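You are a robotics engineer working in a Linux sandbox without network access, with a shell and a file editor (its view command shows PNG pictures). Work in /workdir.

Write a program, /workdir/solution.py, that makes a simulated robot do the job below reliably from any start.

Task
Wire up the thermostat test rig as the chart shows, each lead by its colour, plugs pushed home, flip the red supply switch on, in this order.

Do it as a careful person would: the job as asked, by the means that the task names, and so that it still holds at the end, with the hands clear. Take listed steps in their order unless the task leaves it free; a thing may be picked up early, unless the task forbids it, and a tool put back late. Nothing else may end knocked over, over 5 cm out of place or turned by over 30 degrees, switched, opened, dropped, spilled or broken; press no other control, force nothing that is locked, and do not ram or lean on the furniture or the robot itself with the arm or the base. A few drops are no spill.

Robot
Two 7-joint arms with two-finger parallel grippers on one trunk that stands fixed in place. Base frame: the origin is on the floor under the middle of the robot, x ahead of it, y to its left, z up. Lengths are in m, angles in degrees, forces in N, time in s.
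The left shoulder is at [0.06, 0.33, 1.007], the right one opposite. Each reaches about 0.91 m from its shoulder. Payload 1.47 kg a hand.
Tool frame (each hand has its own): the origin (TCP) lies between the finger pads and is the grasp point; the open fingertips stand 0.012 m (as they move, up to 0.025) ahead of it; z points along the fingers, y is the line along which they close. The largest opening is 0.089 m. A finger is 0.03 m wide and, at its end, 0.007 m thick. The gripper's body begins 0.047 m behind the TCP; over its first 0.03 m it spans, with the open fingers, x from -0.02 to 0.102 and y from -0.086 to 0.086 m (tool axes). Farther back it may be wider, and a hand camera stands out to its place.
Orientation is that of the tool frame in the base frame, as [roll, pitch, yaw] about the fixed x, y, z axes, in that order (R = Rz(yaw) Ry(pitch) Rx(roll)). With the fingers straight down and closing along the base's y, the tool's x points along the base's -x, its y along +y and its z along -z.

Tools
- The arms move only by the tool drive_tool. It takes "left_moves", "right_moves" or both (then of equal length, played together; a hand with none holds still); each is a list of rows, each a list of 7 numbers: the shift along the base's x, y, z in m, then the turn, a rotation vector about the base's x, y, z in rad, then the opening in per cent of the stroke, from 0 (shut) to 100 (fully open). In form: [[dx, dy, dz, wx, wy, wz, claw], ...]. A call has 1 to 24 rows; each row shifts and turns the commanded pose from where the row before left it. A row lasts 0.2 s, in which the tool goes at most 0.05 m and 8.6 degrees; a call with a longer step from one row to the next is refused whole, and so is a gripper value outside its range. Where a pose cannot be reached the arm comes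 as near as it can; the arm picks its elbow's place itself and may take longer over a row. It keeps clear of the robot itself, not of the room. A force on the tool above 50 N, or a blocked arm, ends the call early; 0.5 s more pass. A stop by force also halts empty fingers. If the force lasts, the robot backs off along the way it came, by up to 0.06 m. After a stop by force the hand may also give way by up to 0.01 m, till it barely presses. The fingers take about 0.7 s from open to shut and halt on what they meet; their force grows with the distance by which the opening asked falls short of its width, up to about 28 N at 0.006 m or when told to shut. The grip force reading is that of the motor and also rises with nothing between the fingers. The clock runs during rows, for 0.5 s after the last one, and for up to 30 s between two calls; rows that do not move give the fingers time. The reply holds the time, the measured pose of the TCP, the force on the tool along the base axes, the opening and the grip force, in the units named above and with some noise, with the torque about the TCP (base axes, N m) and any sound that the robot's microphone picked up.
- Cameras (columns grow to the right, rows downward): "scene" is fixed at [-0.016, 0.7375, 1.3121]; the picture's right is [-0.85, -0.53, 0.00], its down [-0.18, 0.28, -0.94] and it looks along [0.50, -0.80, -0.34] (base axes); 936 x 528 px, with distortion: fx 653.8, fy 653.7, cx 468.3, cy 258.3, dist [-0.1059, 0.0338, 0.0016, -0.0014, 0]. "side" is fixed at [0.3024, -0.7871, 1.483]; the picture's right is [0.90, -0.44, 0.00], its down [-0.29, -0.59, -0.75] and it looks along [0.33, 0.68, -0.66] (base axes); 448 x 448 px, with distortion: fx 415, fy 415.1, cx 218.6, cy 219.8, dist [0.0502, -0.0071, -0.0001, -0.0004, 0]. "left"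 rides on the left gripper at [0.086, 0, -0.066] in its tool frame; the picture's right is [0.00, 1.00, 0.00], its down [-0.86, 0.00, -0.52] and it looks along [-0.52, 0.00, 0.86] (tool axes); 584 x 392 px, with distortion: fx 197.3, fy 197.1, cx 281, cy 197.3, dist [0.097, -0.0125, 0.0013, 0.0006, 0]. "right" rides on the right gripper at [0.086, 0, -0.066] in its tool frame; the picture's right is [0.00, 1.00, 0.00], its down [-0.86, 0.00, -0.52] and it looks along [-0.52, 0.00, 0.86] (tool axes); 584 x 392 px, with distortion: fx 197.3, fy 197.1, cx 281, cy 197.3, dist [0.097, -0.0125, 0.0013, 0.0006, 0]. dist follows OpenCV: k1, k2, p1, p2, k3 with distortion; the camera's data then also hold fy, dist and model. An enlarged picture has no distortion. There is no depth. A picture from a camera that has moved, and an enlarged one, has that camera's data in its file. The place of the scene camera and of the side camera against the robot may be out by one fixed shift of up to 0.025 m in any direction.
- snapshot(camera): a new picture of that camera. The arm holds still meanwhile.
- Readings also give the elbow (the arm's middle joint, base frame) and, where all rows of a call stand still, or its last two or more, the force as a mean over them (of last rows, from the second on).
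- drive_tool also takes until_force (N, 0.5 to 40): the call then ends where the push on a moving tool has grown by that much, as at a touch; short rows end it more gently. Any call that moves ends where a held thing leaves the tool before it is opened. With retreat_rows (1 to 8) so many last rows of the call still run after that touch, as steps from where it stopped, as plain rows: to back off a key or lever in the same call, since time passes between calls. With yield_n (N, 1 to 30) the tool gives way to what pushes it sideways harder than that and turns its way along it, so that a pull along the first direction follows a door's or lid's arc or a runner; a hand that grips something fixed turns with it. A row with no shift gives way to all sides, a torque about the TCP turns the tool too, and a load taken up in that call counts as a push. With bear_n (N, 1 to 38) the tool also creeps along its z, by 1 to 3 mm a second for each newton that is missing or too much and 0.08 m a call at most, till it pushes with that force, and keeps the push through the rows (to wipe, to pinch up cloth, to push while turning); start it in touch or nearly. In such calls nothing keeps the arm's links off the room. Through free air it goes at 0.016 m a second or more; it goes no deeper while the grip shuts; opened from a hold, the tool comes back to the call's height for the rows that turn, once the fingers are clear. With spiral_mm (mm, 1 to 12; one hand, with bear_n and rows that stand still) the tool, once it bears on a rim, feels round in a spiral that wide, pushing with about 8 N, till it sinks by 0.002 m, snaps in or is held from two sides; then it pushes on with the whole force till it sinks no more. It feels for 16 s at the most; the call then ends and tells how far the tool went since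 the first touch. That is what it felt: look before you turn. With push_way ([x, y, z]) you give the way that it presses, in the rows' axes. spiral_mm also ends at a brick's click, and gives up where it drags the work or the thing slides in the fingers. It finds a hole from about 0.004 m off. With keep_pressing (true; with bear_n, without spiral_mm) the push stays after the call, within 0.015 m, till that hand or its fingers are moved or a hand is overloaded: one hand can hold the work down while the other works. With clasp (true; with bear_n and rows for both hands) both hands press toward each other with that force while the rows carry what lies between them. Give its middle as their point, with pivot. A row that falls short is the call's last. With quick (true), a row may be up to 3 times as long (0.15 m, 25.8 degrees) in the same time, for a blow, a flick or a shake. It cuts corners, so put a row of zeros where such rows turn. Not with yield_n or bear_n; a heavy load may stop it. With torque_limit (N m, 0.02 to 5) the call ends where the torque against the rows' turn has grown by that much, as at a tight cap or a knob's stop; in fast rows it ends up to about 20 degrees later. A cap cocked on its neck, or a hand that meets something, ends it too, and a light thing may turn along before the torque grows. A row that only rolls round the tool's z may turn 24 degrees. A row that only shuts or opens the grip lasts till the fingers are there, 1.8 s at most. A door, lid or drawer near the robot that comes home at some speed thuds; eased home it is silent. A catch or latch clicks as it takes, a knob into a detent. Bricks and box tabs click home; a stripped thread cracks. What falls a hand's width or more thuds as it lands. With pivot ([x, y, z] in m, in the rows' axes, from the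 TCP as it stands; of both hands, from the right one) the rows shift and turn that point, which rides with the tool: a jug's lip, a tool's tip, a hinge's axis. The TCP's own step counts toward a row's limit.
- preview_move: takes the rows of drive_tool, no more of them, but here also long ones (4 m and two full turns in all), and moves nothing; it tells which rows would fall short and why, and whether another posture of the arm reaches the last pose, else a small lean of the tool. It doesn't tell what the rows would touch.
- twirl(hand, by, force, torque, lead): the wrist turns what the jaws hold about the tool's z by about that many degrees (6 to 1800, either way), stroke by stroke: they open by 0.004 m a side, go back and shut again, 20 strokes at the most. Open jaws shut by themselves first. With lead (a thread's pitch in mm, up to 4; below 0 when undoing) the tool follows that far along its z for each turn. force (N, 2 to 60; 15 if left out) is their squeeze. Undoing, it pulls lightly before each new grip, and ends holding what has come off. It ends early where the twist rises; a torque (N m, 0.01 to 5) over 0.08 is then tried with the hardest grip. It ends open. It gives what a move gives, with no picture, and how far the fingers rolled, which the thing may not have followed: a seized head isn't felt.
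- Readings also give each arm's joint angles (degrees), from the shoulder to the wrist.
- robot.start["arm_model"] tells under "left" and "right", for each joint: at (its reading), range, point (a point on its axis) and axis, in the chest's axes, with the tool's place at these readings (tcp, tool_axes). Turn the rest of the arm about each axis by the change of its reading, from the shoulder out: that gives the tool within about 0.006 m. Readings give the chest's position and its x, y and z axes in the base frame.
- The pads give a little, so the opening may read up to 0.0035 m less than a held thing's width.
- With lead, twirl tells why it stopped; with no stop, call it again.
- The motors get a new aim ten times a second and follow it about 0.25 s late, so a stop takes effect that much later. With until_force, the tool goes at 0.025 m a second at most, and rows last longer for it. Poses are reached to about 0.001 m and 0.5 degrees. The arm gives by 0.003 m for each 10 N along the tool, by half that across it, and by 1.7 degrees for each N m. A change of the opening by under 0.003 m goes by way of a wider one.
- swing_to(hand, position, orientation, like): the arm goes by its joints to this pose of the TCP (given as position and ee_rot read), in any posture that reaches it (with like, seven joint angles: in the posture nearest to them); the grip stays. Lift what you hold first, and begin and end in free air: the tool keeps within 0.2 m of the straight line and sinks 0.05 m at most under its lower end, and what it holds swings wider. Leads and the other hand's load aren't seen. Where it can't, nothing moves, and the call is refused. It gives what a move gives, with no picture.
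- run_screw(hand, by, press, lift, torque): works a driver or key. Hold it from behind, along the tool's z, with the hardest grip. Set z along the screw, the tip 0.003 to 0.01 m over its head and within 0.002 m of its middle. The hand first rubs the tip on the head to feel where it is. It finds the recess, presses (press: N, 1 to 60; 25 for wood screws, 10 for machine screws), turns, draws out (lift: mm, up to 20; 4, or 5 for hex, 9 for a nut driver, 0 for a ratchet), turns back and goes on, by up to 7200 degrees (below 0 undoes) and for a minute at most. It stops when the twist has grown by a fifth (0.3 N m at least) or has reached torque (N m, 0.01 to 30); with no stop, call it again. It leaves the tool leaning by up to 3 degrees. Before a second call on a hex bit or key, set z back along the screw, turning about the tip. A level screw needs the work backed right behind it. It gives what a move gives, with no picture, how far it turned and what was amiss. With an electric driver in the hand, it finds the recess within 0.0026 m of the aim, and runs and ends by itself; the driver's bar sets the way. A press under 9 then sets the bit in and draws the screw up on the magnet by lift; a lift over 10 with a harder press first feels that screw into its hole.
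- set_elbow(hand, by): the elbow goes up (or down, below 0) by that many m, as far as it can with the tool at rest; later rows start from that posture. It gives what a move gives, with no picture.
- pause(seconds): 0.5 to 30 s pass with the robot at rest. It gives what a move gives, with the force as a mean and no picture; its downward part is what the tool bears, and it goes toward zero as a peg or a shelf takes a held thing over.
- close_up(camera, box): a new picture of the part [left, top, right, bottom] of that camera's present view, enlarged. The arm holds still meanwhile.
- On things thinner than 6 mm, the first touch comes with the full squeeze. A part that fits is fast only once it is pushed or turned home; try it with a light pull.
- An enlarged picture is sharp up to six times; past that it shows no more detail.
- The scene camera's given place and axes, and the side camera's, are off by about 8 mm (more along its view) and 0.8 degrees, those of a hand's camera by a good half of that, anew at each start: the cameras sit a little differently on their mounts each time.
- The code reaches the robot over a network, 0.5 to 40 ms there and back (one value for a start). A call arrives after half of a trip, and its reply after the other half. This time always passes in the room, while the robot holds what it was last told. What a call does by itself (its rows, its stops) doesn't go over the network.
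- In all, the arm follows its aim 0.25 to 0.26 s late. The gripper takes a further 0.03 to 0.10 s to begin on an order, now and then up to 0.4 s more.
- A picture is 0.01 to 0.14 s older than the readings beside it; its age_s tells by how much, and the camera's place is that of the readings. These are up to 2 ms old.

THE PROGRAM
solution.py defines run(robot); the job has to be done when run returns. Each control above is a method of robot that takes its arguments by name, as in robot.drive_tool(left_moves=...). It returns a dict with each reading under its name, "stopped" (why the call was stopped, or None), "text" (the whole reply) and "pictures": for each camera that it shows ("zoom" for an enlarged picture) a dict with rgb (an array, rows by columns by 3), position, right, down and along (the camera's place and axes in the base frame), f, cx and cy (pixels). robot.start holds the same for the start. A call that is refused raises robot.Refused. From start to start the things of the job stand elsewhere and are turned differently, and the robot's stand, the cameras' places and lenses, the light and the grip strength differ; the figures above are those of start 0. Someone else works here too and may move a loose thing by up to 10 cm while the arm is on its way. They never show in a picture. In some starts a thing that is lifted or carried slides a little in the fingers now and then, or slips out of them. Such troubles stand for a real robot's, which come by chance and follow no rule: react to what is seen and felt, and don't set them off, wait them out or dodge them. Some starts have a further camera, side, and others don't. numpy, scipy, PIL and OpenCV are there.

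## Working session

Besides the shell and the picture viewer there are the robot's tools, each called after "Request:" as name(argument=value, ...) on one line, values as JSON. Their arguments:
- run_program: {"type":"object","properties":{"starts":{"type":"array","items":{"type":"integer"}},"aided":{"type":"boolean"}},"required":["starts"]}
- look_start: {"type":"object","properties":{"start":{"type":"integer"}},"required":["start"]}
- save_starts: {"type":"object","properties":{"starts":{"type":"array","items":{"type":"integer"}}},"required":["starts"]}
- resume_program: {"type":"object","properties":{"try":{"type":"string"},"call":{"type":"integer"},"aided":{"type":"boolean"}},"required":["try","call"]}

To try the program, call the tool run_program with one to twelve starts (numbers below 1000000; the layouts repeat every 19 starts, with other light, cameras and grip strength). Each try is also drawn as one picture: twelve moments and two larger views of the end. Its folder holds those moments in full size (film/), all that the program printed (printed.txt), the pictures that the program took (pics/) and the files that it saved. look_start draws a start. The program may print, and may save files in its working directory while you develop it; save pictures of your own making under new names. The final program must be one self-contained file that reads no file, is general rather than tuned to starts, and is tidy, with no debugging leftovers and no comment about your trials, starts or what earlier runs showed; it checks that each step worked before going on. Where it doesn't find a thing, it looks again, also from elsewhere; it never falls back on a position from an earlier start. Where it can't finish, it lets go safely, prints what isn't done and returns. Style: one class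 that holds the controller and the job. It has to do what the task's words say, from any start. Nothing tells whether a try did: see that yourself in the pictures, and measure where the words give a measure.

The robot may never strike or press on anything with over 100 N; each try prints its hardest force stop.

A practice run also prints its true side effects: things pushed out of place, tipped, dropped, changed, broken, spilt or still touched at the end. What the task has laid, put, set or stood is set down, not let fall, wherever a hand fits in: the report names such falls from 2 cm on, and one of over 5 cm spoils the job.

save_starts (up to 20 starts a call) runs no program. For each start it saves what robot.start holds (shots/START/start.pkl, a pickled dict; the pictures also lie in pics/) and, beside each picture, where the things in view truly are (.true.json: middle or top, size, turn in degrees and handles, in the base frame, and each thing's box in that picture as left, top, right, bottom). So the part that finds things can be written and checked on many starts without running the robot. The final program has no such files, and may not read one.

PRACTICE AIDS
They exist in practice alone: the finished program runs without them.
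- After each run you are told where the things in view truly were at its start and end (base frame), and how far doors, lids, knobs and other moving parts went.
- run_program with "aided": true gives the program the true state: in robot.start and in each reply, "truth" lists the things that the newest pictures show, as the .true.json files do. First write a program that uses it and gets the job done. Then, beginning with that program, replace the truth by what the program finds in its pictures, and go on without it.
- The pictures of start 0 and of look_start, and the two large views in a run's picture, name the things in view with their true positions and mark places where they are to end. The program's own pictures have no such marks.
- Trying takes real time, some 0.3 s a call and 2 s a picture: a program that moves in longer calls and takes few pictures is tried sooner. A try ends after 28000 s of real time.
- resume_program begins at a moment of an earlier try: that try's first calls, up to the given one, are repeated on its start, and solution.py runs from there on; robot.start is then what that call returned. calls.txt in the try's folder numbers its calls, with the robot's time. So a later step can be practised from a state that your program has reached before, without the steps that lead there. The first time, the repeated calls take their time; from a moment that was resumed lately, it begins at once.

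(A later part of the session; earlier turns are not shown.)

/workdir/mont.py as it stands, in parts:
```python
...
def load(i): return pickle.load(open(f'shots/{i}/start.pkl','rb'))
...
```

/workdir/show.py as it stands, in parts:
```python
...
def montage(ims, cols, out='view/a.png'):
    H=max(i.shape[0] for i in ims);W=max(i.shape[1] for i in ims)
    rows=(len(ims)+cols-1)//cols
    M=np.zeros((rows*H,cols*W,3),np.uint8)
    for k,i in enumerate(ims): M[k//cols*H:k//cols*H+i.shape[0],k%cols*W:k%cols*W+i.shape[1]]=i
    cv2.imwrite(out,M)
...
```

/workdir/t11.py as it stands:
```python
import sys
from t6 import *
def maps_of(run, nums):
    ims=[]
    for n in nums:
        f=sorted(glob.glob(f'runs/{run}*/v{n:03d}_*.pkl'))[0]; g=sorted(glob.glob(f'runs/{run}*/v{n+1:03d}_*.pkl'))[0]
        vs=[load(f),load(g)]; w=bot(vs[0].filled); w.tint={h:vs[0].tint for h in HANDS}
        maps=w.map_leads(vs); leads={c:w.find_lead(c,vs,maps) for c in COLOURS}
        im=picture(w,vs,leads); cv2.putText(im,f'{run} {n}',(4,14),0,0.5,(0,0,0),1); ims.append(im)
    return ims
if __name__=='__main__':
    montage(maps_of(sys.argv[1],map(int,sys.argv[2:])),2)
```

View /workdir/view/a.png

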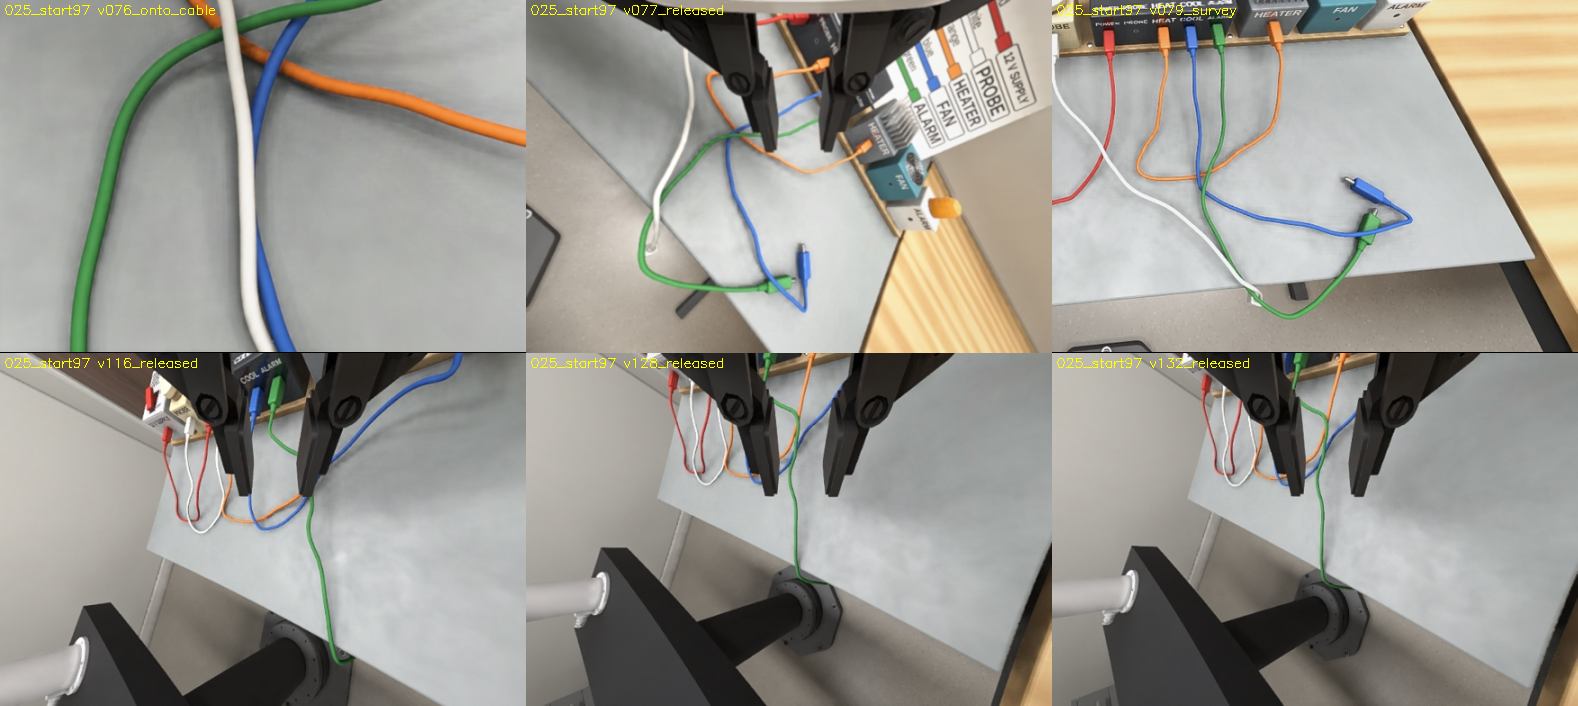

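```bash
cd /workdir; ls runs/025_start85 | grep -E "survey|released|onto" | grep pkl | cut -c2-8 | tr '\n' ' '; python3 - <<'E'
import sys; sys.argv=['x']
from t11 import *
import os
n=[int(f.split('/')[-1][1:4]) for f in sorted(glob.glob('runs/025_start85/v*_survey.pkl'))][::2]
r=sorted(glob.glob('runs/025_start85/v*_released.pkl'))
ims=maps_of('025_start85',n[5:9])
ims+=[cv2.resize(np.ascontiguousarray(load(f).raw[::-1,::-1,::-1]),None,fx=0.83,fy=0.83) for f in r[-3:-1]]
montage(ims,2)
E
```

```text
016_sur 017_sur 022_sur 023_sur 028_sur 029_sur 032_sur 033_sur 038_sur 039_sur 044_sur 045_sur 050_sur 051_sur 052_ont 053_rel 054_sur 055_sur 060_sur 061_sur 062_ont 063_rel 064_sur 065_sur 070_sur 071_sur 076_sur 077_sur 082_sur 083_sur 
```

View /workdir/view/a.png

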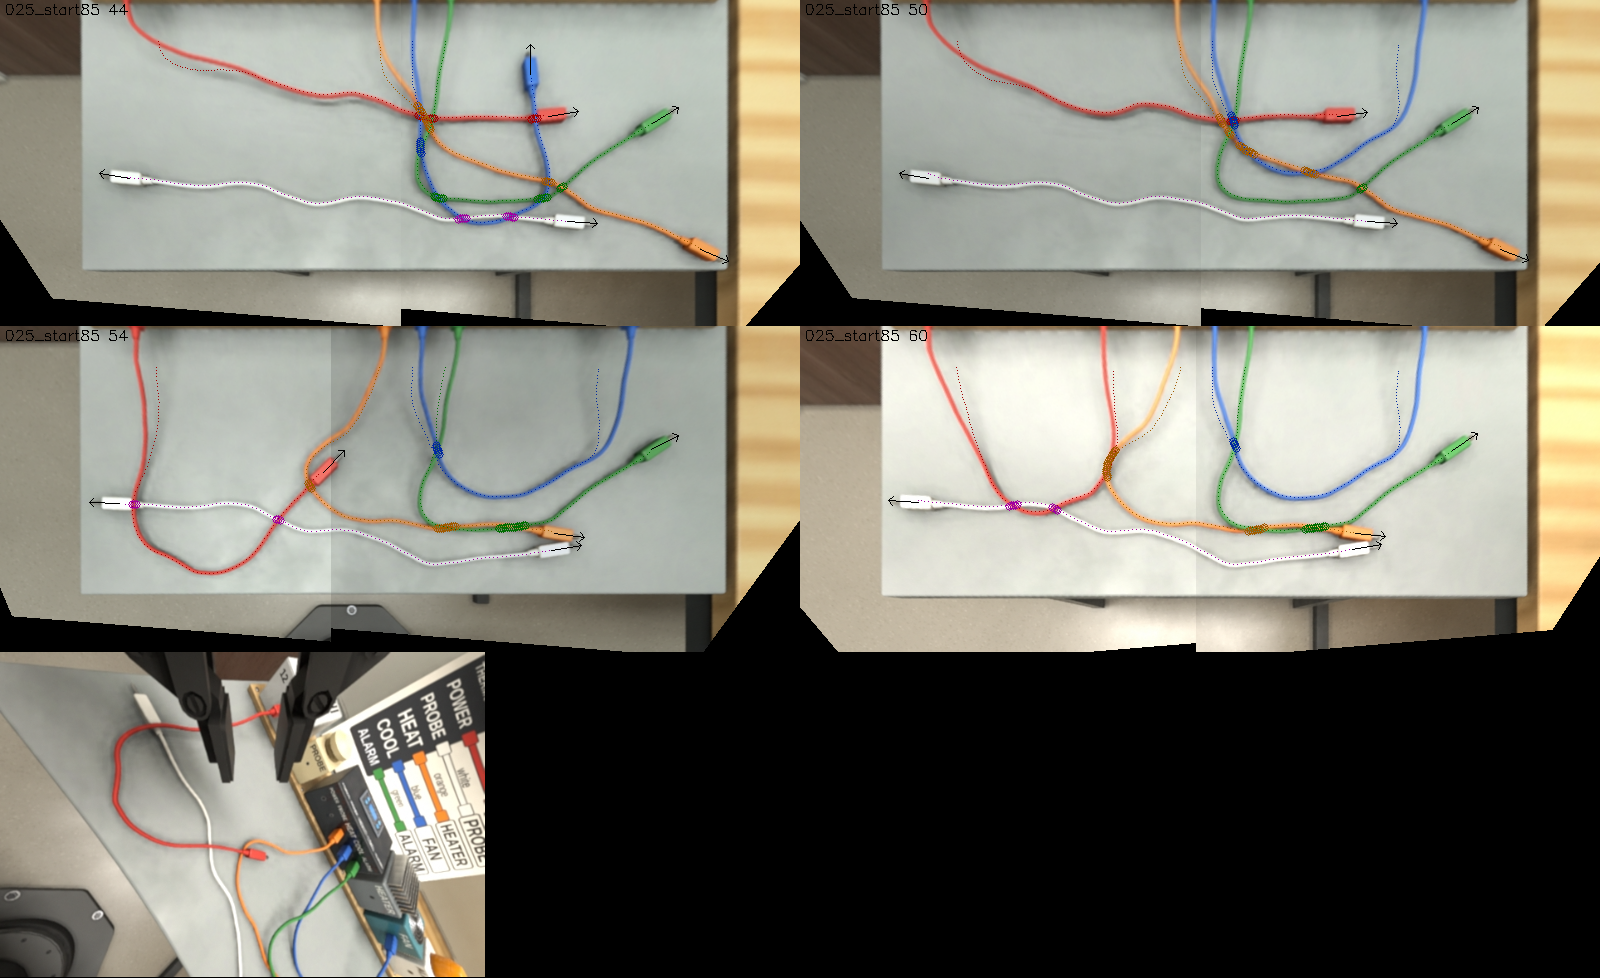

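```bash
cd /workdir; ls -la; ls runs | tail -20; wc -l core.py devtail.py
```

```text
total 944
drwxr-xr-x  7 agent agent  4096 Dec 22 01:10 .
drwxr-xr-x 22 root  root   4096 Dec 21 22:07 ..
-rw-r--r--  1 agent agent  3566 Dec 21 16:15 base.py
-rw-r--r--  1 agent agent  3062 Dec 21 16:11 cal.py
-rw-r--r--  1 agent agent  1585 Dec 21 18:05 cal009.pkl
-rw-r--r--  1 agent agent   614 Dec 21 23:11 code1.txt
-rw-r--r--  1 agent agent 80969 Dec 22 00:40 core.py
-rw-r--r--  1 agent agent 45125 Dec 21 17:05 core_v1.py
-rw-r--r--  1 agent agent 68072 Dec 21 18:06 core_v2.py
-rw-r--r--  1 agent agent 68363 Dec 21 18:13 core_v2drift.py
-rw-r--r--  1 agent agent 74860 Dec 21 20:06 core_v3.py
-rw-r--r--  1 agent agent 76540 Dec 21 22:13 core_v5.py
-rw-r--r--  1 agent agent 78159 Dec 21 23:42 core_v6.py
-rw-r--r--  1 agent agent 80969 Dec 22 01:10 core_v7.py
-rw-r--r--  1 agent agent 80969 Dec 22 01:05 core_v7a.py
-rw-r--r--  1 agent agent  6152 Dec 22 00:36 devtail.py
-rw-r--r--  1 agent agent  5210 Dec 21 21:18 e1.py
-rw-r--r--  1 agent agent   931 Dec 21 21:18 e2.py
-rw-r--r--  1 agent agent  5280 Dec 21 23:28 e3.py
-rw-r--r--  1 agent agent   827 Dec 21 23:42 e4.py
-rw-r--r--  1 agent agent  7620 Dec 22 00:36 e5.py
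-rw-r--r--  1 agent agent  3789 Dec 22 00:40 e6.py
-rw-r--r--  1 agent agent   490 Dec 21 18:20 ed.py
-rw-r--r--  1 agent agent  3997 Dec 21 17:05 exp.py
-rwxr-xr-x  1 agent agent   289 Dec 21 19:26 lg.sh
-rw-r--r--  1 agent agent   594 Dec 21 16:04 m.py
-rw-r--r--  1 agent agent   726 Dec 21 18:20 mk.py
-rw-r--r--  1 agent agent   722 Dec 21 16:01 mont.py
drwxr-xr-x  2 agent agent  4096 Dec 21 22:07 pics
-rw-r--r--  1 agent agent  1646 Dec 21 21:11 probe_tail.py
drwxr-xr-x 86 agent agent  4096 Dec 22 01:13 runs
drwxr-xr-x 21 agent agent  4096 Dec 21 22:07 shots
-rw-r--r--  1 agent agent  1879 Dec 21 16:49 show.py
-rw-r--r--  1 agent agent 87121 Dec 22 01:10 solution.py
drwxr-xr-x  3 agent agent  4096 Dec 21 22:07 start0
-rw-r--r--  1 agent agent   926 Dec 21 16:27 t1.py
-rw-r--r--  1 agent agent  1756 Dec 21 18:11 t10.py
-rw-r--r--  1 agent agent   567 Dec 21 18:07 t11.py
-rw-r--r--  1 agent agent  1285 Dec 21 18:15 t12.py
-rw-r--r--  1 agent agent   899 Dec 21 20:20 t13.py
-rw-r--r--  1 agent agent  1171 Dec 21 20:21 t14.py
-rw-r--r--  1 agent agent   323 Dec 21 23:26 t18.py
-rw-r--r--  1 agent agent   954 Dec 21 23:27 t19.py
-rw-r--r--  1 agent agent   554 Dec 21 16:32 t2.py
-rw-r--r--  1 agent agent   482 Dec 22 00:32 t20.py
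-rw-r--r--  1 agent agent   742 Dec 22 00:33 t21.py
-rw-r--r--  1 agent agent  2098 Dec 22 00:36 t22.py
-rw-r--r--  1 agent agent   678 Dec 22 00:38 t23.py
-rw-r--r--  1 agent agent  1571 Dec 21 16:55 t3.py
-rw-r--r--  1 agent agent  1983 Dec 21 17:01 t4.py
-rw-r--r--  1 agent agent   806 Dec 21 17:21 t5.py
-rw-r--r--  1 agent agent  2695 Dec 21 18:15 t6.py
-rw-r--r--  1 agent agent  1015 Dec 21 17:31 t7.py
-rw-r--r--  1 agent agent   686 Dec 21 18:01 t8.py
-rw-r--r--  1 agent agent  2325 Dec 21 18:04 t9.py
drwxr-xr-x  2 agent agent  4096 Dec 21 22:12 view
022_start62
022_start66
022_start71
022_start73
022_start75
022_start76
022_start78
022_start87
023_start71
024_start71
025_start100
025_start104
025_start116
025_start128
025_start147
025_start81
025_start85
025_start92
025_start95
025_start97
 1449 core.py
   89 devtail.py
 1538 total
```

```bash
cd /workdir; sed -n 1,520p core.py
```

```text
"""Wire the thermostat test rig as its chart shows, then switch the supply on.

All places are in the rig's frame: the origin is the mouth of the thermostat's HEAT socket, x points
into the rig, y to the left along the row of sockets and z up. A tool pose is (x, y, z, yaw, pitch,
lean): yaw is the heading of the hand (not wrapped, so it also tells how the wrist is wound), pitch
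tips the fingers toward that heading and lean tips them to its left. Lengths are in m, angles in
degrees.
"""
from itertools import product
from types import SimpleNamespace as Record

import cv2
import numpy as np
from scipy.ndimage import gaussian_filter1d
from scipy.optimize import least_squares, minimize
from scipy.spatial import cKDTree
from scipy.spatial.transform import Rotation

# The rig.
SOCKET_Y = {"12 V SUPPLY": 0.223, "PROBE": 0.132, "thermostat POWER": 0.066, "thermostat PROBE": 0.033,
            "thermostat HEAT": 0.0, "thermostat COOL": -0.033, "thermostat ALARM": -0.066,
            "HEATER": -0.137, "FAN": -0.220, "ALARM": -0.297}
CHART_ROWS = [("12 V SUPPLY", "thermostat POWER"), ("PROBE", "thermostat PROBE"), ("thermostat HEAT", "HEATER"),
              ("thermostat COOL", "FAN"), ("thermostat ALARM", "ALARM")]
CHART_PITCH = 0.034
# In this order the finished loops cover the fewest plugs that still wait, and no two leads are hooked together.
ORDER = ["thermostat ALARM", "thermostat COOL", "thermostat HEAT", "12 V SUPPLY", "thermostat POWER",
         "PROBE", "thermostat PROBE", "HEATER", "FAN", "ALARM"]
TABLE_Z = -0.046
ROCKER_ON = np.array([0.041, 0.223, 0.044])
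LAMP = np.array([0.041, 0.251, 0.0325])
SOLIDS = np.array([  # x, y and z ranges: board, supply, probe and cap, thermostat, heater, fan, alarm and beacon
    [-0.007, 0.125, -0.335, 0.287, -0.046, -0.034], [0, 0.105, 0.176, 0.270, -0.034, 0.032],
    [0, 0.055, 0.105, 0.159, -0.034, 0.027], [0.004, 0.050, 0.109, 0.155, 0.027, 0.056],
    [0, 0.100, -0.085, 0.085, -0.034, 0.031], [0, 0.085, -0.171, -0.103, -0.034, 0.047],
    [0, 0.075, -0.255, -0.185, -0.034, 0.030], [0, 0.055, -0.324, -0.269, -0.034, 0.027],
    [0.010, 0.044, -0.313, -0.280, 0.027, 0.070]])
PATCHES = [  # x, y and z ranges with their colour, by which the rig is told from its surroundings
    ((0.010, 0.060), (0.250, 0.262), (0.032, 0.032), (215, 213, 213)),
    ((0.022, 0.038), (0.220, 0.226), (0.042, 0.042), (215, 55, 45)),
    ((0, 0), (0.190, 0.256), (-0.022, -0.008), (150, 148, 148)),
    ((0.018, 0.036), (0.123, 0.141), (0.052, 0.052), (215, 205, 165)),
    ((0, 0), (0.115, 0.149), (-0.022, -0.008), (165, 148, 108)),
    ((0.028, 0.088), (0.052, 0.075), (0.030, 0.030), (68, 68, 72)),
    ((0.028, 0.088), (-0.075, -0.052), (0.030, 0.030), (68, 68, 72)),
    ((0.062, 0.068), (-0.009, 0.009), (0.034, 0.034), (60, 140, 225)),
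    ((0, 0), (-0.072, 0.072), (-0.022, -0.008), (40, 42, 44)),
    ((0, 0), (-0.160, -0.114), (-0.022, -0.008), (85, 85, 88)),
    ((0, 0), (-0.244, -0.196), (-0.022, -0.008), (40, 80, 88)),
    ((0, 0), (-0.314, -0.280), (-0.022, -0.008), (175, 170, 168)),
    ((0.020, 0.028), (-0.301, -0.293), (0.045, 0.058), (205, 125, 30)),
    ((-0.006, -0.006), (-0.320, 0.270), (-0.038, -0.036), (170, 130, 80)),
    ((-0.024, -0.018), (-0.320, 0.270), (-0.046, -0.046), (150, 153, 155))]

# The leads: each colour's hue, its spread and its saturation, and the shape of plugs and cables.
INKS = {"red": (1.0, 12.0, 0.95), "orange": (29.0, 15.0, 0.80), "green": (122.0, 25.0, 0.50), "blue": (221.0, 25.0, 0.75)}
COLOURS = [*INKS, "white"]
PIN = {**dict.fromkeys(INKS, 0.009), "white": 0.014}
BODY = np.array([0.015, 0.0061, 0.0061])  # half sizes
ROUNDING = 0.0019
CABLE = 0.0046
LEAD = 0.444  # from the centre of one plug to that of the other
SEATED = 0.0025  # a plug that seems to stand out by more than this is not home,
CREEP = 0.0011  # nor is one that has come out by more than this since it was pushed in
LYING_Z = TABLE_Z + BODY[2]
DROOP = 0.185  # length over which a cable comes down from its socket to the table, as seen on the map

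# The hands.
HANDS = {"left": 1, "right": -1}
DOWN = np.diag([-1.0, 1.0, -1.0])
LENS = np.array([0.0868, 0.0, -0.066])
STROKE = 0.0889
TIP = 0.025
FINGER = 0.015  # half width
CARRY_Z = 0.007
TUG = 5.0  # a lead that takes more force than this to move is caught

# The map of the table, 1 mm to the pixel, the places from which it is made, the table's corners and those of
# the part where things are laid.
MAP_X = np.arange(-0.330, -0.004, 0.001)
MAP_Y = np.arange(-0.420, 0.380, 0.001)
VANTAGES = [((-0.31, -0.02, 0.33), 6.0), ((-0.23, 0.05, 0.35), -3.0), ((-0.33, -0.09, 0.30), 7.0),
            ((-0.27, -0.02, 0.27), 0.0)]  # the camera's place and the hand's pitch
TABLE = np.array([[-0.275, -0.38], [0.5, 0.305]])
WORK_AREA = np.array([[-0.22, -0.31], [-0.075, 0.265]])


def turn(yaw, pitch=0.0, lean=0.0):
    """Axes of a thing with that heading, nose raised by pitch and rolled by lean."""
    return Rotation.from_euler("ZXY", [yaw, lean, -pitch], degrees=True).as_matrix()


def tool_axes(pose):
    return turn(*pose[3:]) @ DOWN


def shifted(pose, x=0.0, y=0.0, z=0.0):
    return pose + [x, y, z, 0, 0, 0]


def raised(pose, by):
    """The pose taken up in the plane in which its fingers lean."""
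    return shifted(pose, *turn(pose[3], 0.0, pose[5])[:, 2] * by)


def wrap(angle):
    return (angle + 180.0) % 360.0 - 180.0


def length(vectors):
    return np.linalg.norm(vectors, axis=-1)


def unit(vectors):
    return vectors / np.maximum(length(vectors), 1e-9)[..., None]


def bearing(vectors):
    return np.degrees(np.arctan2(vectors[..., 1], vectors[..., 0]))


def grid(xs, ys, zs):
    return np.stack(np.meshgrid(xs, ys, zs, indexing="ij"), axis=-1).squeeze()


def project(view, points):
    """Pixels at which a view shows the points."""
    local = (points - view.eye) @ view.axes
    depth = np.maximum(local[..., 2], 1e-3)
    x, y = local[..., 0] / depth, local[..., 1] / depth
    k1, k2, p1, p2, k3 = view.dist
    r2 = np.minimum(x * x + y * y, 5.0)
    gain = 1 + r2 * (k1 + r2 * (k2 + r2 * k3))
    u = x * gain + 2 * p1 * x * y + p2 * (r2 + 2 * x * x)
    v = y * gain + p1 * (r2 + 2 * y * y) + 2 * p2 * x * y
    return np.stack([u, v], axis=-1) * view.focal + view.middle


def sample(view, image, points):
    """Values of an image of that view at a two-dimensional array of points; NaN outside it."""
    pixels = project(view, points).astype(np.float32)
    return cv2.remap(image, pixels, None, cv2.INTER_LINEAR, borderValue=(np.nan,) * 4)


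def at_height(eye, points, z):
    """The points at height z that an eye sees in line with the given ones."""
    rays = points - eye
    return eye + rays * ((z - eye[2]) / rays[..., 2])[..., None]


def map_points(mask):
    return np.column_stack([MAP_X[rows], MAP_Y[columns], np.full(len(rows), LYING_Z)])


def map_values(image, points):
    cells = ((points[None, :, 1::-1] - [MAP_Y[0], MAP_X[0]]) / 0.001).astype(np.float32)
    return cv2.remap(image, cells, None, cv2.INTER_LINEAR)[0]


def outside(points, area):
    """How far the points lie outside an area, seen from above."""
    return length(points[..., :2] - np.clip(points[..., :2], *area))


def crowding(points, places, radius):
    """How many of the points lie within radius of each place, seen from above."""
    return cKDTree(points[:, :2]).query_ball_point(places[..., :2], radius, return_length=True)


def likeness(rgb, colour, sheen=0.0):
    """How much each pixel looks like a lead of that colour: 0 to 1, or for white its neutral brightness.

    sheen is the share of its saturation that a colour may have lost to the light from above.
    """
    red, green, blue = np.moveaxis(rgb, -1, 0)
    a, b = red - (green + blue) / 2, (green - blue) * 0.866
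    hue, saturation = np.degrees(np.arctan2(b, a)), np.hypot(a, b) / (rgb.mean(axis=-1) * 1.5 + 12)
    if colour == "white":
        return (rgb.mean(axis=-1) * np.clip(1.3 - saturation / 0.25, 0, 1)).astype(np.float32)
    own_hue, spread, own_saturation = INKS[colour]
    near = np.clip(1.5 - np.abs(wrap(hue - own_hue)) / spread, 0, 1)
    return (near * np.clip((saturation / (own_saturation * (1 - sheen)) - 0.2) / 0.6, 0, 1)).astype(np.float32)


def background(image, size=45):
    """The local median of an image with values from 0 to 255."""
    return cv2.medianBlur(np.clip(image, 0, 255).astype(np.uint8), size).astype(np.float32)


class RigWirer:
    """Drives both arms through the job."""

    def __init__(self, robot):
        self.robot = robot
        self.state = dict(robot.start)
        self.rig = np.zeros(4)  # x, y, z and yaw in the base frame
        self.mount = {hand: np.zeros(6) for hand in HANDS}  # shift and turn of each camera on its hand
        self.tint = {hand: np.ones(3, np.float32) for hand in HANDS}
        self.yaw = {hand: 0.0 for hand in HANDS}
        self.gap = {hand: STROKE for hand in HANDS}
        self.swaying = False  # whether the arms have had no rest since the last move
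        self.colour = {}  # socket -> colour of the lead that belongs there
        self.filled = set()  # sockets with a plug in them
        self.home = set()  # those of them whose plug is known to be fully in
        self.seat = {}  # socket -> the hand that pushed its plug home, and where that hand then saw the plug
        self.tries = dict.fromkeys(SOCKET_Y, 0)
        self.balked = {}  # socket -> where its plug lay when a grip on it failed
        self.barred = []  # places where a grip on a cable failed
        self.switched_on = False

    # ---------------------------------------------------------------- moving

    def note(self, text):
        print(f"[{self.state['time']:6.1f} s] {text}")

    def call(self, control, **arguments):
        reply = getattr(self.robot, control)(**arguments)
        self.state.update(reply)
        self.swaying = control in ("drive_tool", "swing_to")
        return reply

    def heard(self, sound):
        return any("heard" in line and sound in line for line in self.state["text"].splitlines())

    def pose(self, hand):
        back = turn(self.rig[3]).T
        place = back @ (np.array(self.state[f"{hand}_position"]) - self.rig[:3])
        axes = back @ Rotation.from_euler("xyz", self.state[f"{hand}_ee_rot"], degrees=True).as_matrix()
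        yaw, lean, dip = Rotation.from_matrix(axes @ DOWN).as_euler("ZXY", degrees=True)
        return np.array([*place, self.yaw[hand] + wrap(yaw - self.yaw[hand]), -dip, lean])

    def width(self, hand):
        return self.state[f"{hand}_grip_width"]

    def is_at(self, hand, goal, within=0.005, angle=3.0):
        error = self.pose(hand) - goal
        return length(error[:3]) < within and np.abs(error[3:]).max() < angle

    def steps(self, start, waypoints, step, swing):
        """Poses from start through the waypoints, at most step and swing apart."""
        poses = [start]
        for goal in waypoints:
            change = np.asarray(goal, float) - poses[-1]
            angle = np.hypot(change[3], change[4]) + abs(change[5])
            count = int(max(1, np.ceil(length(change[:3]) / step), np.ceil(angle / swing)))
            poses += list(poses[-1] + np.outer(np.arange(1, count + 1) / count, change))
        return poses

    def rows(self, hand, poses):
        base = turn(self.rig[3])
        claw = float(np.clip(100 * self.gap[hand] / STROKE, 0, 100))
        rows = [[*(base @ (b[:3] - a[:3])).tolist(),
                 *(base @ Rotation.from_matrix(tool_axes(b) @ tool_axes(a).T).as_rotvec()).tolist(), claw]
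                for a, b in zip(poses, poses[1:])]
        return {f"{hand}_moves": rows}

    def move(self, hand, *waypoints, step=0.045, swing=8.0, rest=0, **options):
        """Takes a hand through the waypoints. Returns why it stopped early, if it did."""
        poses = self.steps(self.pose(hand), waypoints, step, swing)
        poses += poses[-1:] * rest
        for first in range(0, len(poses) - 1, 24):
            part = poses[first:first + 25]
            reply = self.call("drive_tool", **self.rows(hand, part), **options)
            self.yaw[hand] = (part[0][3] + part[-1][3]) / 2
            self.yaw[hand] = self.pose(hand)[3]
            if reply["stopped"]:
                return reply["stopped"]
        return None

    def settle(self, hand, goal):
        """Corrects what is left of the arm's error at a goal."""
        for _ in range(3):
            if self.is_at(hand, goal, 0.0007, 0.7):
                break
            self.move(hand, goal)

    def set_gap(self, hand, gap):
        self.gap[hand] = gap
        self.move(hand, self.pose(hand), rest=2)

    def reaches(self, hand, waypoints):
        """Whether the hand can go through the waypoints; the other hand is parked for that."""
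        self.make_room(hand)
        poses = self.steps(self.pose(hand), waypoints, 0.5, 60.0)
        try:
            return "fall short" not in self.robot.preview_move(**self.rows(hand, poses))["text"]
        except self.robot.Refused:
            return False

    def travel(self, hand, goal):
        """Takes an empty hand up, then to a pose in free air, with the arm in an easy posture."""
        if self.is_at(hand, goal):
            return
        pose = self.pose(hand)
        if pose[2] < 0.04:
            self.move(hand, raised(pose, 0.04 - pose[2]))
        self.gap[hand] = STROKE
        if pose[2] < 0.14 or pose[0] > -0.10 or self.width(hand) < 0.08:
            self.move(hand, [min(pose[0], -0.12), pose[1], max(pose[2], 0.15), *pose[3:5], 0.0])
        side, rig = HANDS[hand], self.rig
        place = rig[:3] + turn(rig[3]) @ goal[:3]
        inward = float(bearing(np.array([place[0] - 0.06, 0.33 - side * place[1]])))
        roll = float(np.clip(inward - 180 + side * (goal[3] + rig[3]), -170, 170))
        angles = Rotation.from_matrix(turn(rig[3]) @ tool_axes(goal)).as_euler("xyz", degrees=True)
        try:
            self.call("swing_to", hand=hand, position=place.tolist(), orientation=angles.tolist(),
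                      like=[inward, -10, 0, 120, 0, 70, roll])
            self.yaw[hand] = goal[3]
        except self.robot.Refused:
            self.move(hand, goal)

    def park(self, hand):
        self.travel(hand, np.array([-0.22, 0.465 * HANDS[hand] - 0.015, 0.20, 70.0 * HANDS[hand], 0.0, 0.0]))

    def make_room(self, hand):
        self.park("right" if hand == "left" else "left")

    def hand_points(self, gap):
        """Points on the outside of a hand, in its tool frame."""
        half = gap / 2
        points = [(x, half + 0.007, z) for x in (-FINGER, FINGER) for z in (TIP, 0.01, -0.005)]
        for t, x in product(np.linspace(0, 1, 14), (-0.009, 0.009)):
            points.append((x, half + 0.0145 + 0.0375 * t, 0.018 - 0.065 * t))
            points.append((x, half + 0.052 - half * t, -0.047 - 0.030 * t))
        points += [(x * wide, y, z) for x in (-1, 0, 1) for y in (0, 0.025, 0.052)
                   for wide, z in ((0.021, -0.047), (0.030, -0.080), (0.038, -0.115))]
        points += [(x, y, z) for x in (0.070, 0.086, 0.103) for y in (0, 0.015) for z in (-0.049, -0.083)]
        points += [(-0.063, y, -0.080) for y in (0, 0.019)]
        points = np.array(points)
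        return np.vstack([points, points * [1, -1, 1]])

    def clearance(self, pose, gap):
        """Distance of the hand from the rig and from the plugs that are in."""
        plugs = [[-0.055, 0, SOCKET_Y[s] - 0.006, SOCKET_Y[s] + 0.006, -0.006, 0.006] for s in self.filled]
        solids = np.vstack([SOLIDS, *plugs])
        points = (pose[:3] + self.hand_points(gap) @ tool_axes(pose).T)[:, None]
        return length(np.maximum(np.maximum(solids[:, ::2] - points, points - solids[:, 1::2]), 0)).min()

    # ---------------------------------------------------------------- looking

    def place_view(self, view):
        """Sets a view's eye and axes in the rig's frame."""
        back, mount = turn(self.rig[3]).T, self.mount[view.hand]
        view.eye = back @ (view.nominal_eye + view.nominal_axes @ mount[:3] - self.rig[:3])
        view.axes = back @ view.nominal_axes @ Rotation.from_rotvec(mount[3:]).as_matrix()
        return view

    def make_view(self, hand, picture):
        tool = Rotation.from_euler("xyz", self.state[f"{hand}_ee_rot"], degrees=True).as_matrix()
        dist = picture.get("dist")
        view = Record(hand=hand, rgb=picture["rgb"].astype(np.float32) / self.tint[hand],
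                      nominal_eye=self.state[f"{hand}_position"] + tool @ LENS,
                      nominal_axes=np.column_stack([picture[key] for key in ("right", "down", "along")]),
                      focal=np.array([picture["f"], picture.get("fy", picture["f"])]),
                      middle=np.array([picture["cx"], picture["cy"]]), dist=np.zeros(5) if dist is None else dist)
        return self.place_view(view)

    def look(self, hand, at=None, span=None):
        """A picture by a hand's camera, once the arm is at rest: all of it, or span pixels wide about a point."""
        if self.swaying:
            self.call("pause", seconds=0.7)
        if at is None:
            return self.make_view(hand, self.call("snapshot", camera=hand)["pictures"][hand])
        first = self.robot.start["pictures"][hand]
        lens, pose = self.make_view(hand, first), self.pose(hand)
        first_tool = Rotation.from_euler("xyz", self.robot.start[f"{hand}_ee_rot"], degrees=True).as_matrix()
        lens.nominal_axes = turn(self.rig[3]) @ tool_axes(pose) @ first_tool.T @ lens.nominal_axes
        middle = project(self.place_view(lens), np.asarray(at, float))
        size = np.array(first["rgb"].shape[1::-1], float)
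        half = size * span / size[0] / 2
        middle = np.clip(middle, half, size - half)
        box = [int(round(edge)) for edge in (*(middle - half), *(middle + half))]
        return self.make_view(hand, self.call("close_up", camera=hand, box=box)["pictures"]["zoom"])

    def balance(self, view):
        """Takes the camera's colour cast out of this view and later ones, by the grey of the table."""
        table = sample(view, view.rgb, grid(np.linspace(-0.24, -0.02, 45), np.linspace(-0.3, 0.26, 60), [TABLE_Z]))
        table = table[np.isfinite(table).all(axis=-1) & (table * self.tint[view.hand] < 250).all(axis=-1)] + 1
        if len(table) > 50:
            cast = np.median(table / table.mean(axis=-1, keepdims=True), axis=0)
            view.rgb /= cast
            self.tint[view.hand] = self.tint[view.hand] * cast
        return view

    def eye_pose(self, eye, yaw=0.0, pitch=0.0, lean=0.0):
        """The tool pose that puts the hand's camera at a point."""
        return np.array([*(eye - turn(yaw, pitch, lean) @ DOWN @ LENS), yaw, pitch, lean])

    def aimed_pose(self, point, distance, yaw=0.0, pitch=0.0, lean=0.0):
        """The tool pose whose camera has a point in its middle, clear of the fingers."""
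        along = turn(yaw, pitch, lean) @ DOWN @ [-0.517, 0.0, 0.856]
        return self.eye_pose(point - distance * along, yaw, pitch, lean)

    # ---------------------------------------------------------------- the rig and its chart

    def match_rig(self, views):
        """The rig's place (x, y, z, yaw) whose patches of colour best fit the views, and how well."""
        points = np.array([p for *ranges, _ in PATCHES for p in (
            np.array(ranges)[:, 0] + np.ptp(ranges, axis=1) * [[0, 0, 0], [1, 0.33, 1], [0, 0.67, 0.5], [1, 1, 0]])])

        def features(rgb):
            log = np.log(rgb + 15)
            mean = log.mean(axis=-1, keepdims=True)
            values = mean + 2.5 * (log - mean)
            values = values - values.mean(axis=-2, keepdims=True)
            values = values.reshape(*values.shape[:-2], -1)
            return values / (length(values)[..., None] + 1.0)

        wanted = features(np.repeat([patch[3] for patch in PATCHES], 4, axis=0).astype(np.float32))
        images = [cv2.GaussianBlur(view.rgb, (0, 0), 1.2) for view in views]

        def fit(places, yaw):
            spots = (places[:, None] + points @ turn(yaw).T).astype(np.float32)
            return np.mean([features(np.nan_to_num(sample(view, image, spots), nan=120.0)) @ wanted
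                            for view, image in zip(views, images)], axis=0)

        found = []
        for z, yaw in product((0.755, 0.785, 0.815), range(-20, 21, 4)):
            places = grid(np.arange(0.48, 0.84, 0.01), np.arange(-0.36, 0.24, 0.012), [z]).reshape(-1, 3)
            scores = fit(places, yaw)
            found.append((scores.max(), [*places[scores.argmax()], yaw]))
        polished = [minimize(lambda p: -fit(p[None, :3], p[3])[0], guess, method="Nelder-Mead", options={
            "initial_simplex": np.vstack([guess, guess + np.diag([0.008, 0.008, 0.008, 2])]), "xatol": 3e-4})
            for _, guess in sorted(found, reverse=True)[:4]]
        best = min(polished, key=lambda result: result.fun)
        return best.x, -best.fun

    def find_rig(self):
        """Finds the rig roughly. Till then, places are in the base frame."""
        matches = []
        for x, y in ((0.42, -0.04), (0.46, -0.16), (0.38, 0.06)):
            for hand in sorted(HANDS, key=lambda hand: HANDS[hand] * (self.pose(hand)[1] - y)):
                self.move(hand, [x, y + 0.15 * HANDS[hand], 1.06, 0, 14, 0])
            matches.append(self.match_rig([self.look(hand) for hand in HANDS]))
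            if matches[-1][1] > 0.6:
                break
        place, score = max(matches, key=lambda match: match[1])
        if score < 0.45:
            raise RuntimeError("the rig was not found")
        self.rig = place

    def find_rings(self, view, sockets, within):
        """Where the view shows the mouths of these sockets, as points on the rig's face."""
        step = 0.00025 if within < 0.01 else 0.0004
        span = np.arange(-within, within + step, step)
        bright = np.log(view.rgb.mean(axis=-1) + 15)
        spokes = np.array([[0, np.cos(a), np.sin(a)] for a in np.radians(np.arange(0, 360, 15))])
        scores = {}
        for socket in sockets:
            radius = 0.0022 if "PROBE" in socket else 0.0032
            spots = grid([0], SOCKET_Y[socket] + span, span)
            contrast = [sample(view, bright, spots + spoke * (radius + 0.0002))
                        - sample(view, bright, spots + spoke * (radius - 0.0009)) for spoke in spokes]
            surround = [sample(view, bright, spots + spoke * (radius + out)) for spoke in spokes for out in (0.0017, 0.003)]
            if np.isfinite(surround).all():
                lettering = np.maximum(np.std(surround, axis=0) - 0.05, 0) * (within > 0.004)
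                scores[socket] = (np.sort(contrast, axis=0)[:16].mean(axis=0) - 2 * lettering, spots, radius)
        if not scores:
            return {}
        slack = np.ones((17, 17), np.uint8)
        together = sum(cv2.dilate(np.minimum(score, 0.4), slack) for score, _, _ in scores.values())
        plateau = cv2.dilate((together > together.max() - 0.02).astype(np.uint8), slack)
        rings = {}
        for socket, (score, spots, radius) in scores.items():
            peak = np.unravel_index(np.argmax(score * plateau), score.shape)
            if score[peak] < 0.15:
                continue
            centre, radii = spots[peak], radius + np.linspace(-0.001, 0.0007, 35)
            for _ in range(3):
                profiles = np.exp(sample(view, bright, centre + spokes[:, None] * radii[:, None]))
                rise = np.maximum(np.nan_to_num(np.gradient(profiles, axis=1)), 0) ** 2 + 1e-9
                edges = (rise * radii).sum(axis=1) / rise.sum(axis=1)
                centre = centre + 2 * (edges - edges.mean()) @ spokes / len(spokes)
            rings[socket] = centre
        return rings

    def socket_views(self, hand):
        """Views of the row of sockets by a hand's camera, from one side after another."""
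        side = HANDS[hand]
        target = np.array([0.0, np.clip(-self.rig[1], 0.075, 0.17) if hand == "left" else -0.04, 0.0])
        self.make_room(hand)
        self.travel(hand, np.array([-0.14, target[1], 0.16, 10.0 * side, 10.0, 0.0]))
        stances = [(0.22, 5, 15, 0), (0.19, 45, 22, 0), (0.19, 0, 28, 0), (0.20, 5, 2, 0), (0.20, 25, 12, 20),
                   (0.20, -15, 18, -15), (0.24, 20, 20, 0), (0.24, 0, 10, 0), (0.21, 25, 30, 0), (0.21, -10, 30, 10)]
        for distance, yaw, pitch, lean in stances:
            poses = (self.aimed_pose(target, distance, side * yaw, pitch + more, side * lean) for more in (0, 8, 16))
            pose = next((pose for pose in poses if self.clearance(pose, STROKE) > 0.025 and pose[2] > 0.06
                         and self.reaches(hand, [pose])), None)
            if pose is not None:
                self.move(hand, pose)
                yield self.balance(self.look(hand, target, 300))

    def calibrate(self):
        """Fits the cameras' mounts and the rig's place to the sockets as both hands see them."""
        rough, values, sightings = self.rig, np.zeros(16), []
        prior = np.array(([0.006] * 3 + [0.008] * 3) * 2 + [0.02] * 3 + [3.0])

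        def errors(values):
            self.mount, self.rig = dict(zip(HANDS, values[:12].reshape(2, 6))), rough + values[12:]
            misses = [(project(self.place_view(view), sockets) - pixels).ravel() / view.focal[0] / 0.0006
                      for view, sockets, pixels in sightings]
            return np.concatenate(misses + [values / prior])

        for hand in HANDS:
            count = 0
            for view in self.socket_views(hand):
                rings = self.find_rings(view, SOCKET_Y, 0.007 if count > 1 else 0.016)
                if len(rings) >= 3:
                    count += 1
                    sightings.append((view, np.array([[0, SOCKET_Y[socket], 0] for socket in rings]),
                                      project(view, np.array(list(rings.values())))))
                    values = least_squares(errors, values, loss="soft_l1", x_scale=prior).x
                    misfit = np.median(np.abs(errors(values)))
                if count == 6:
                    break
            if count < 3 or misfit > 3:
                raise RuntimeError(f"the {hand} camera did not find the sockets")

    def chart_colours(self, view):
```

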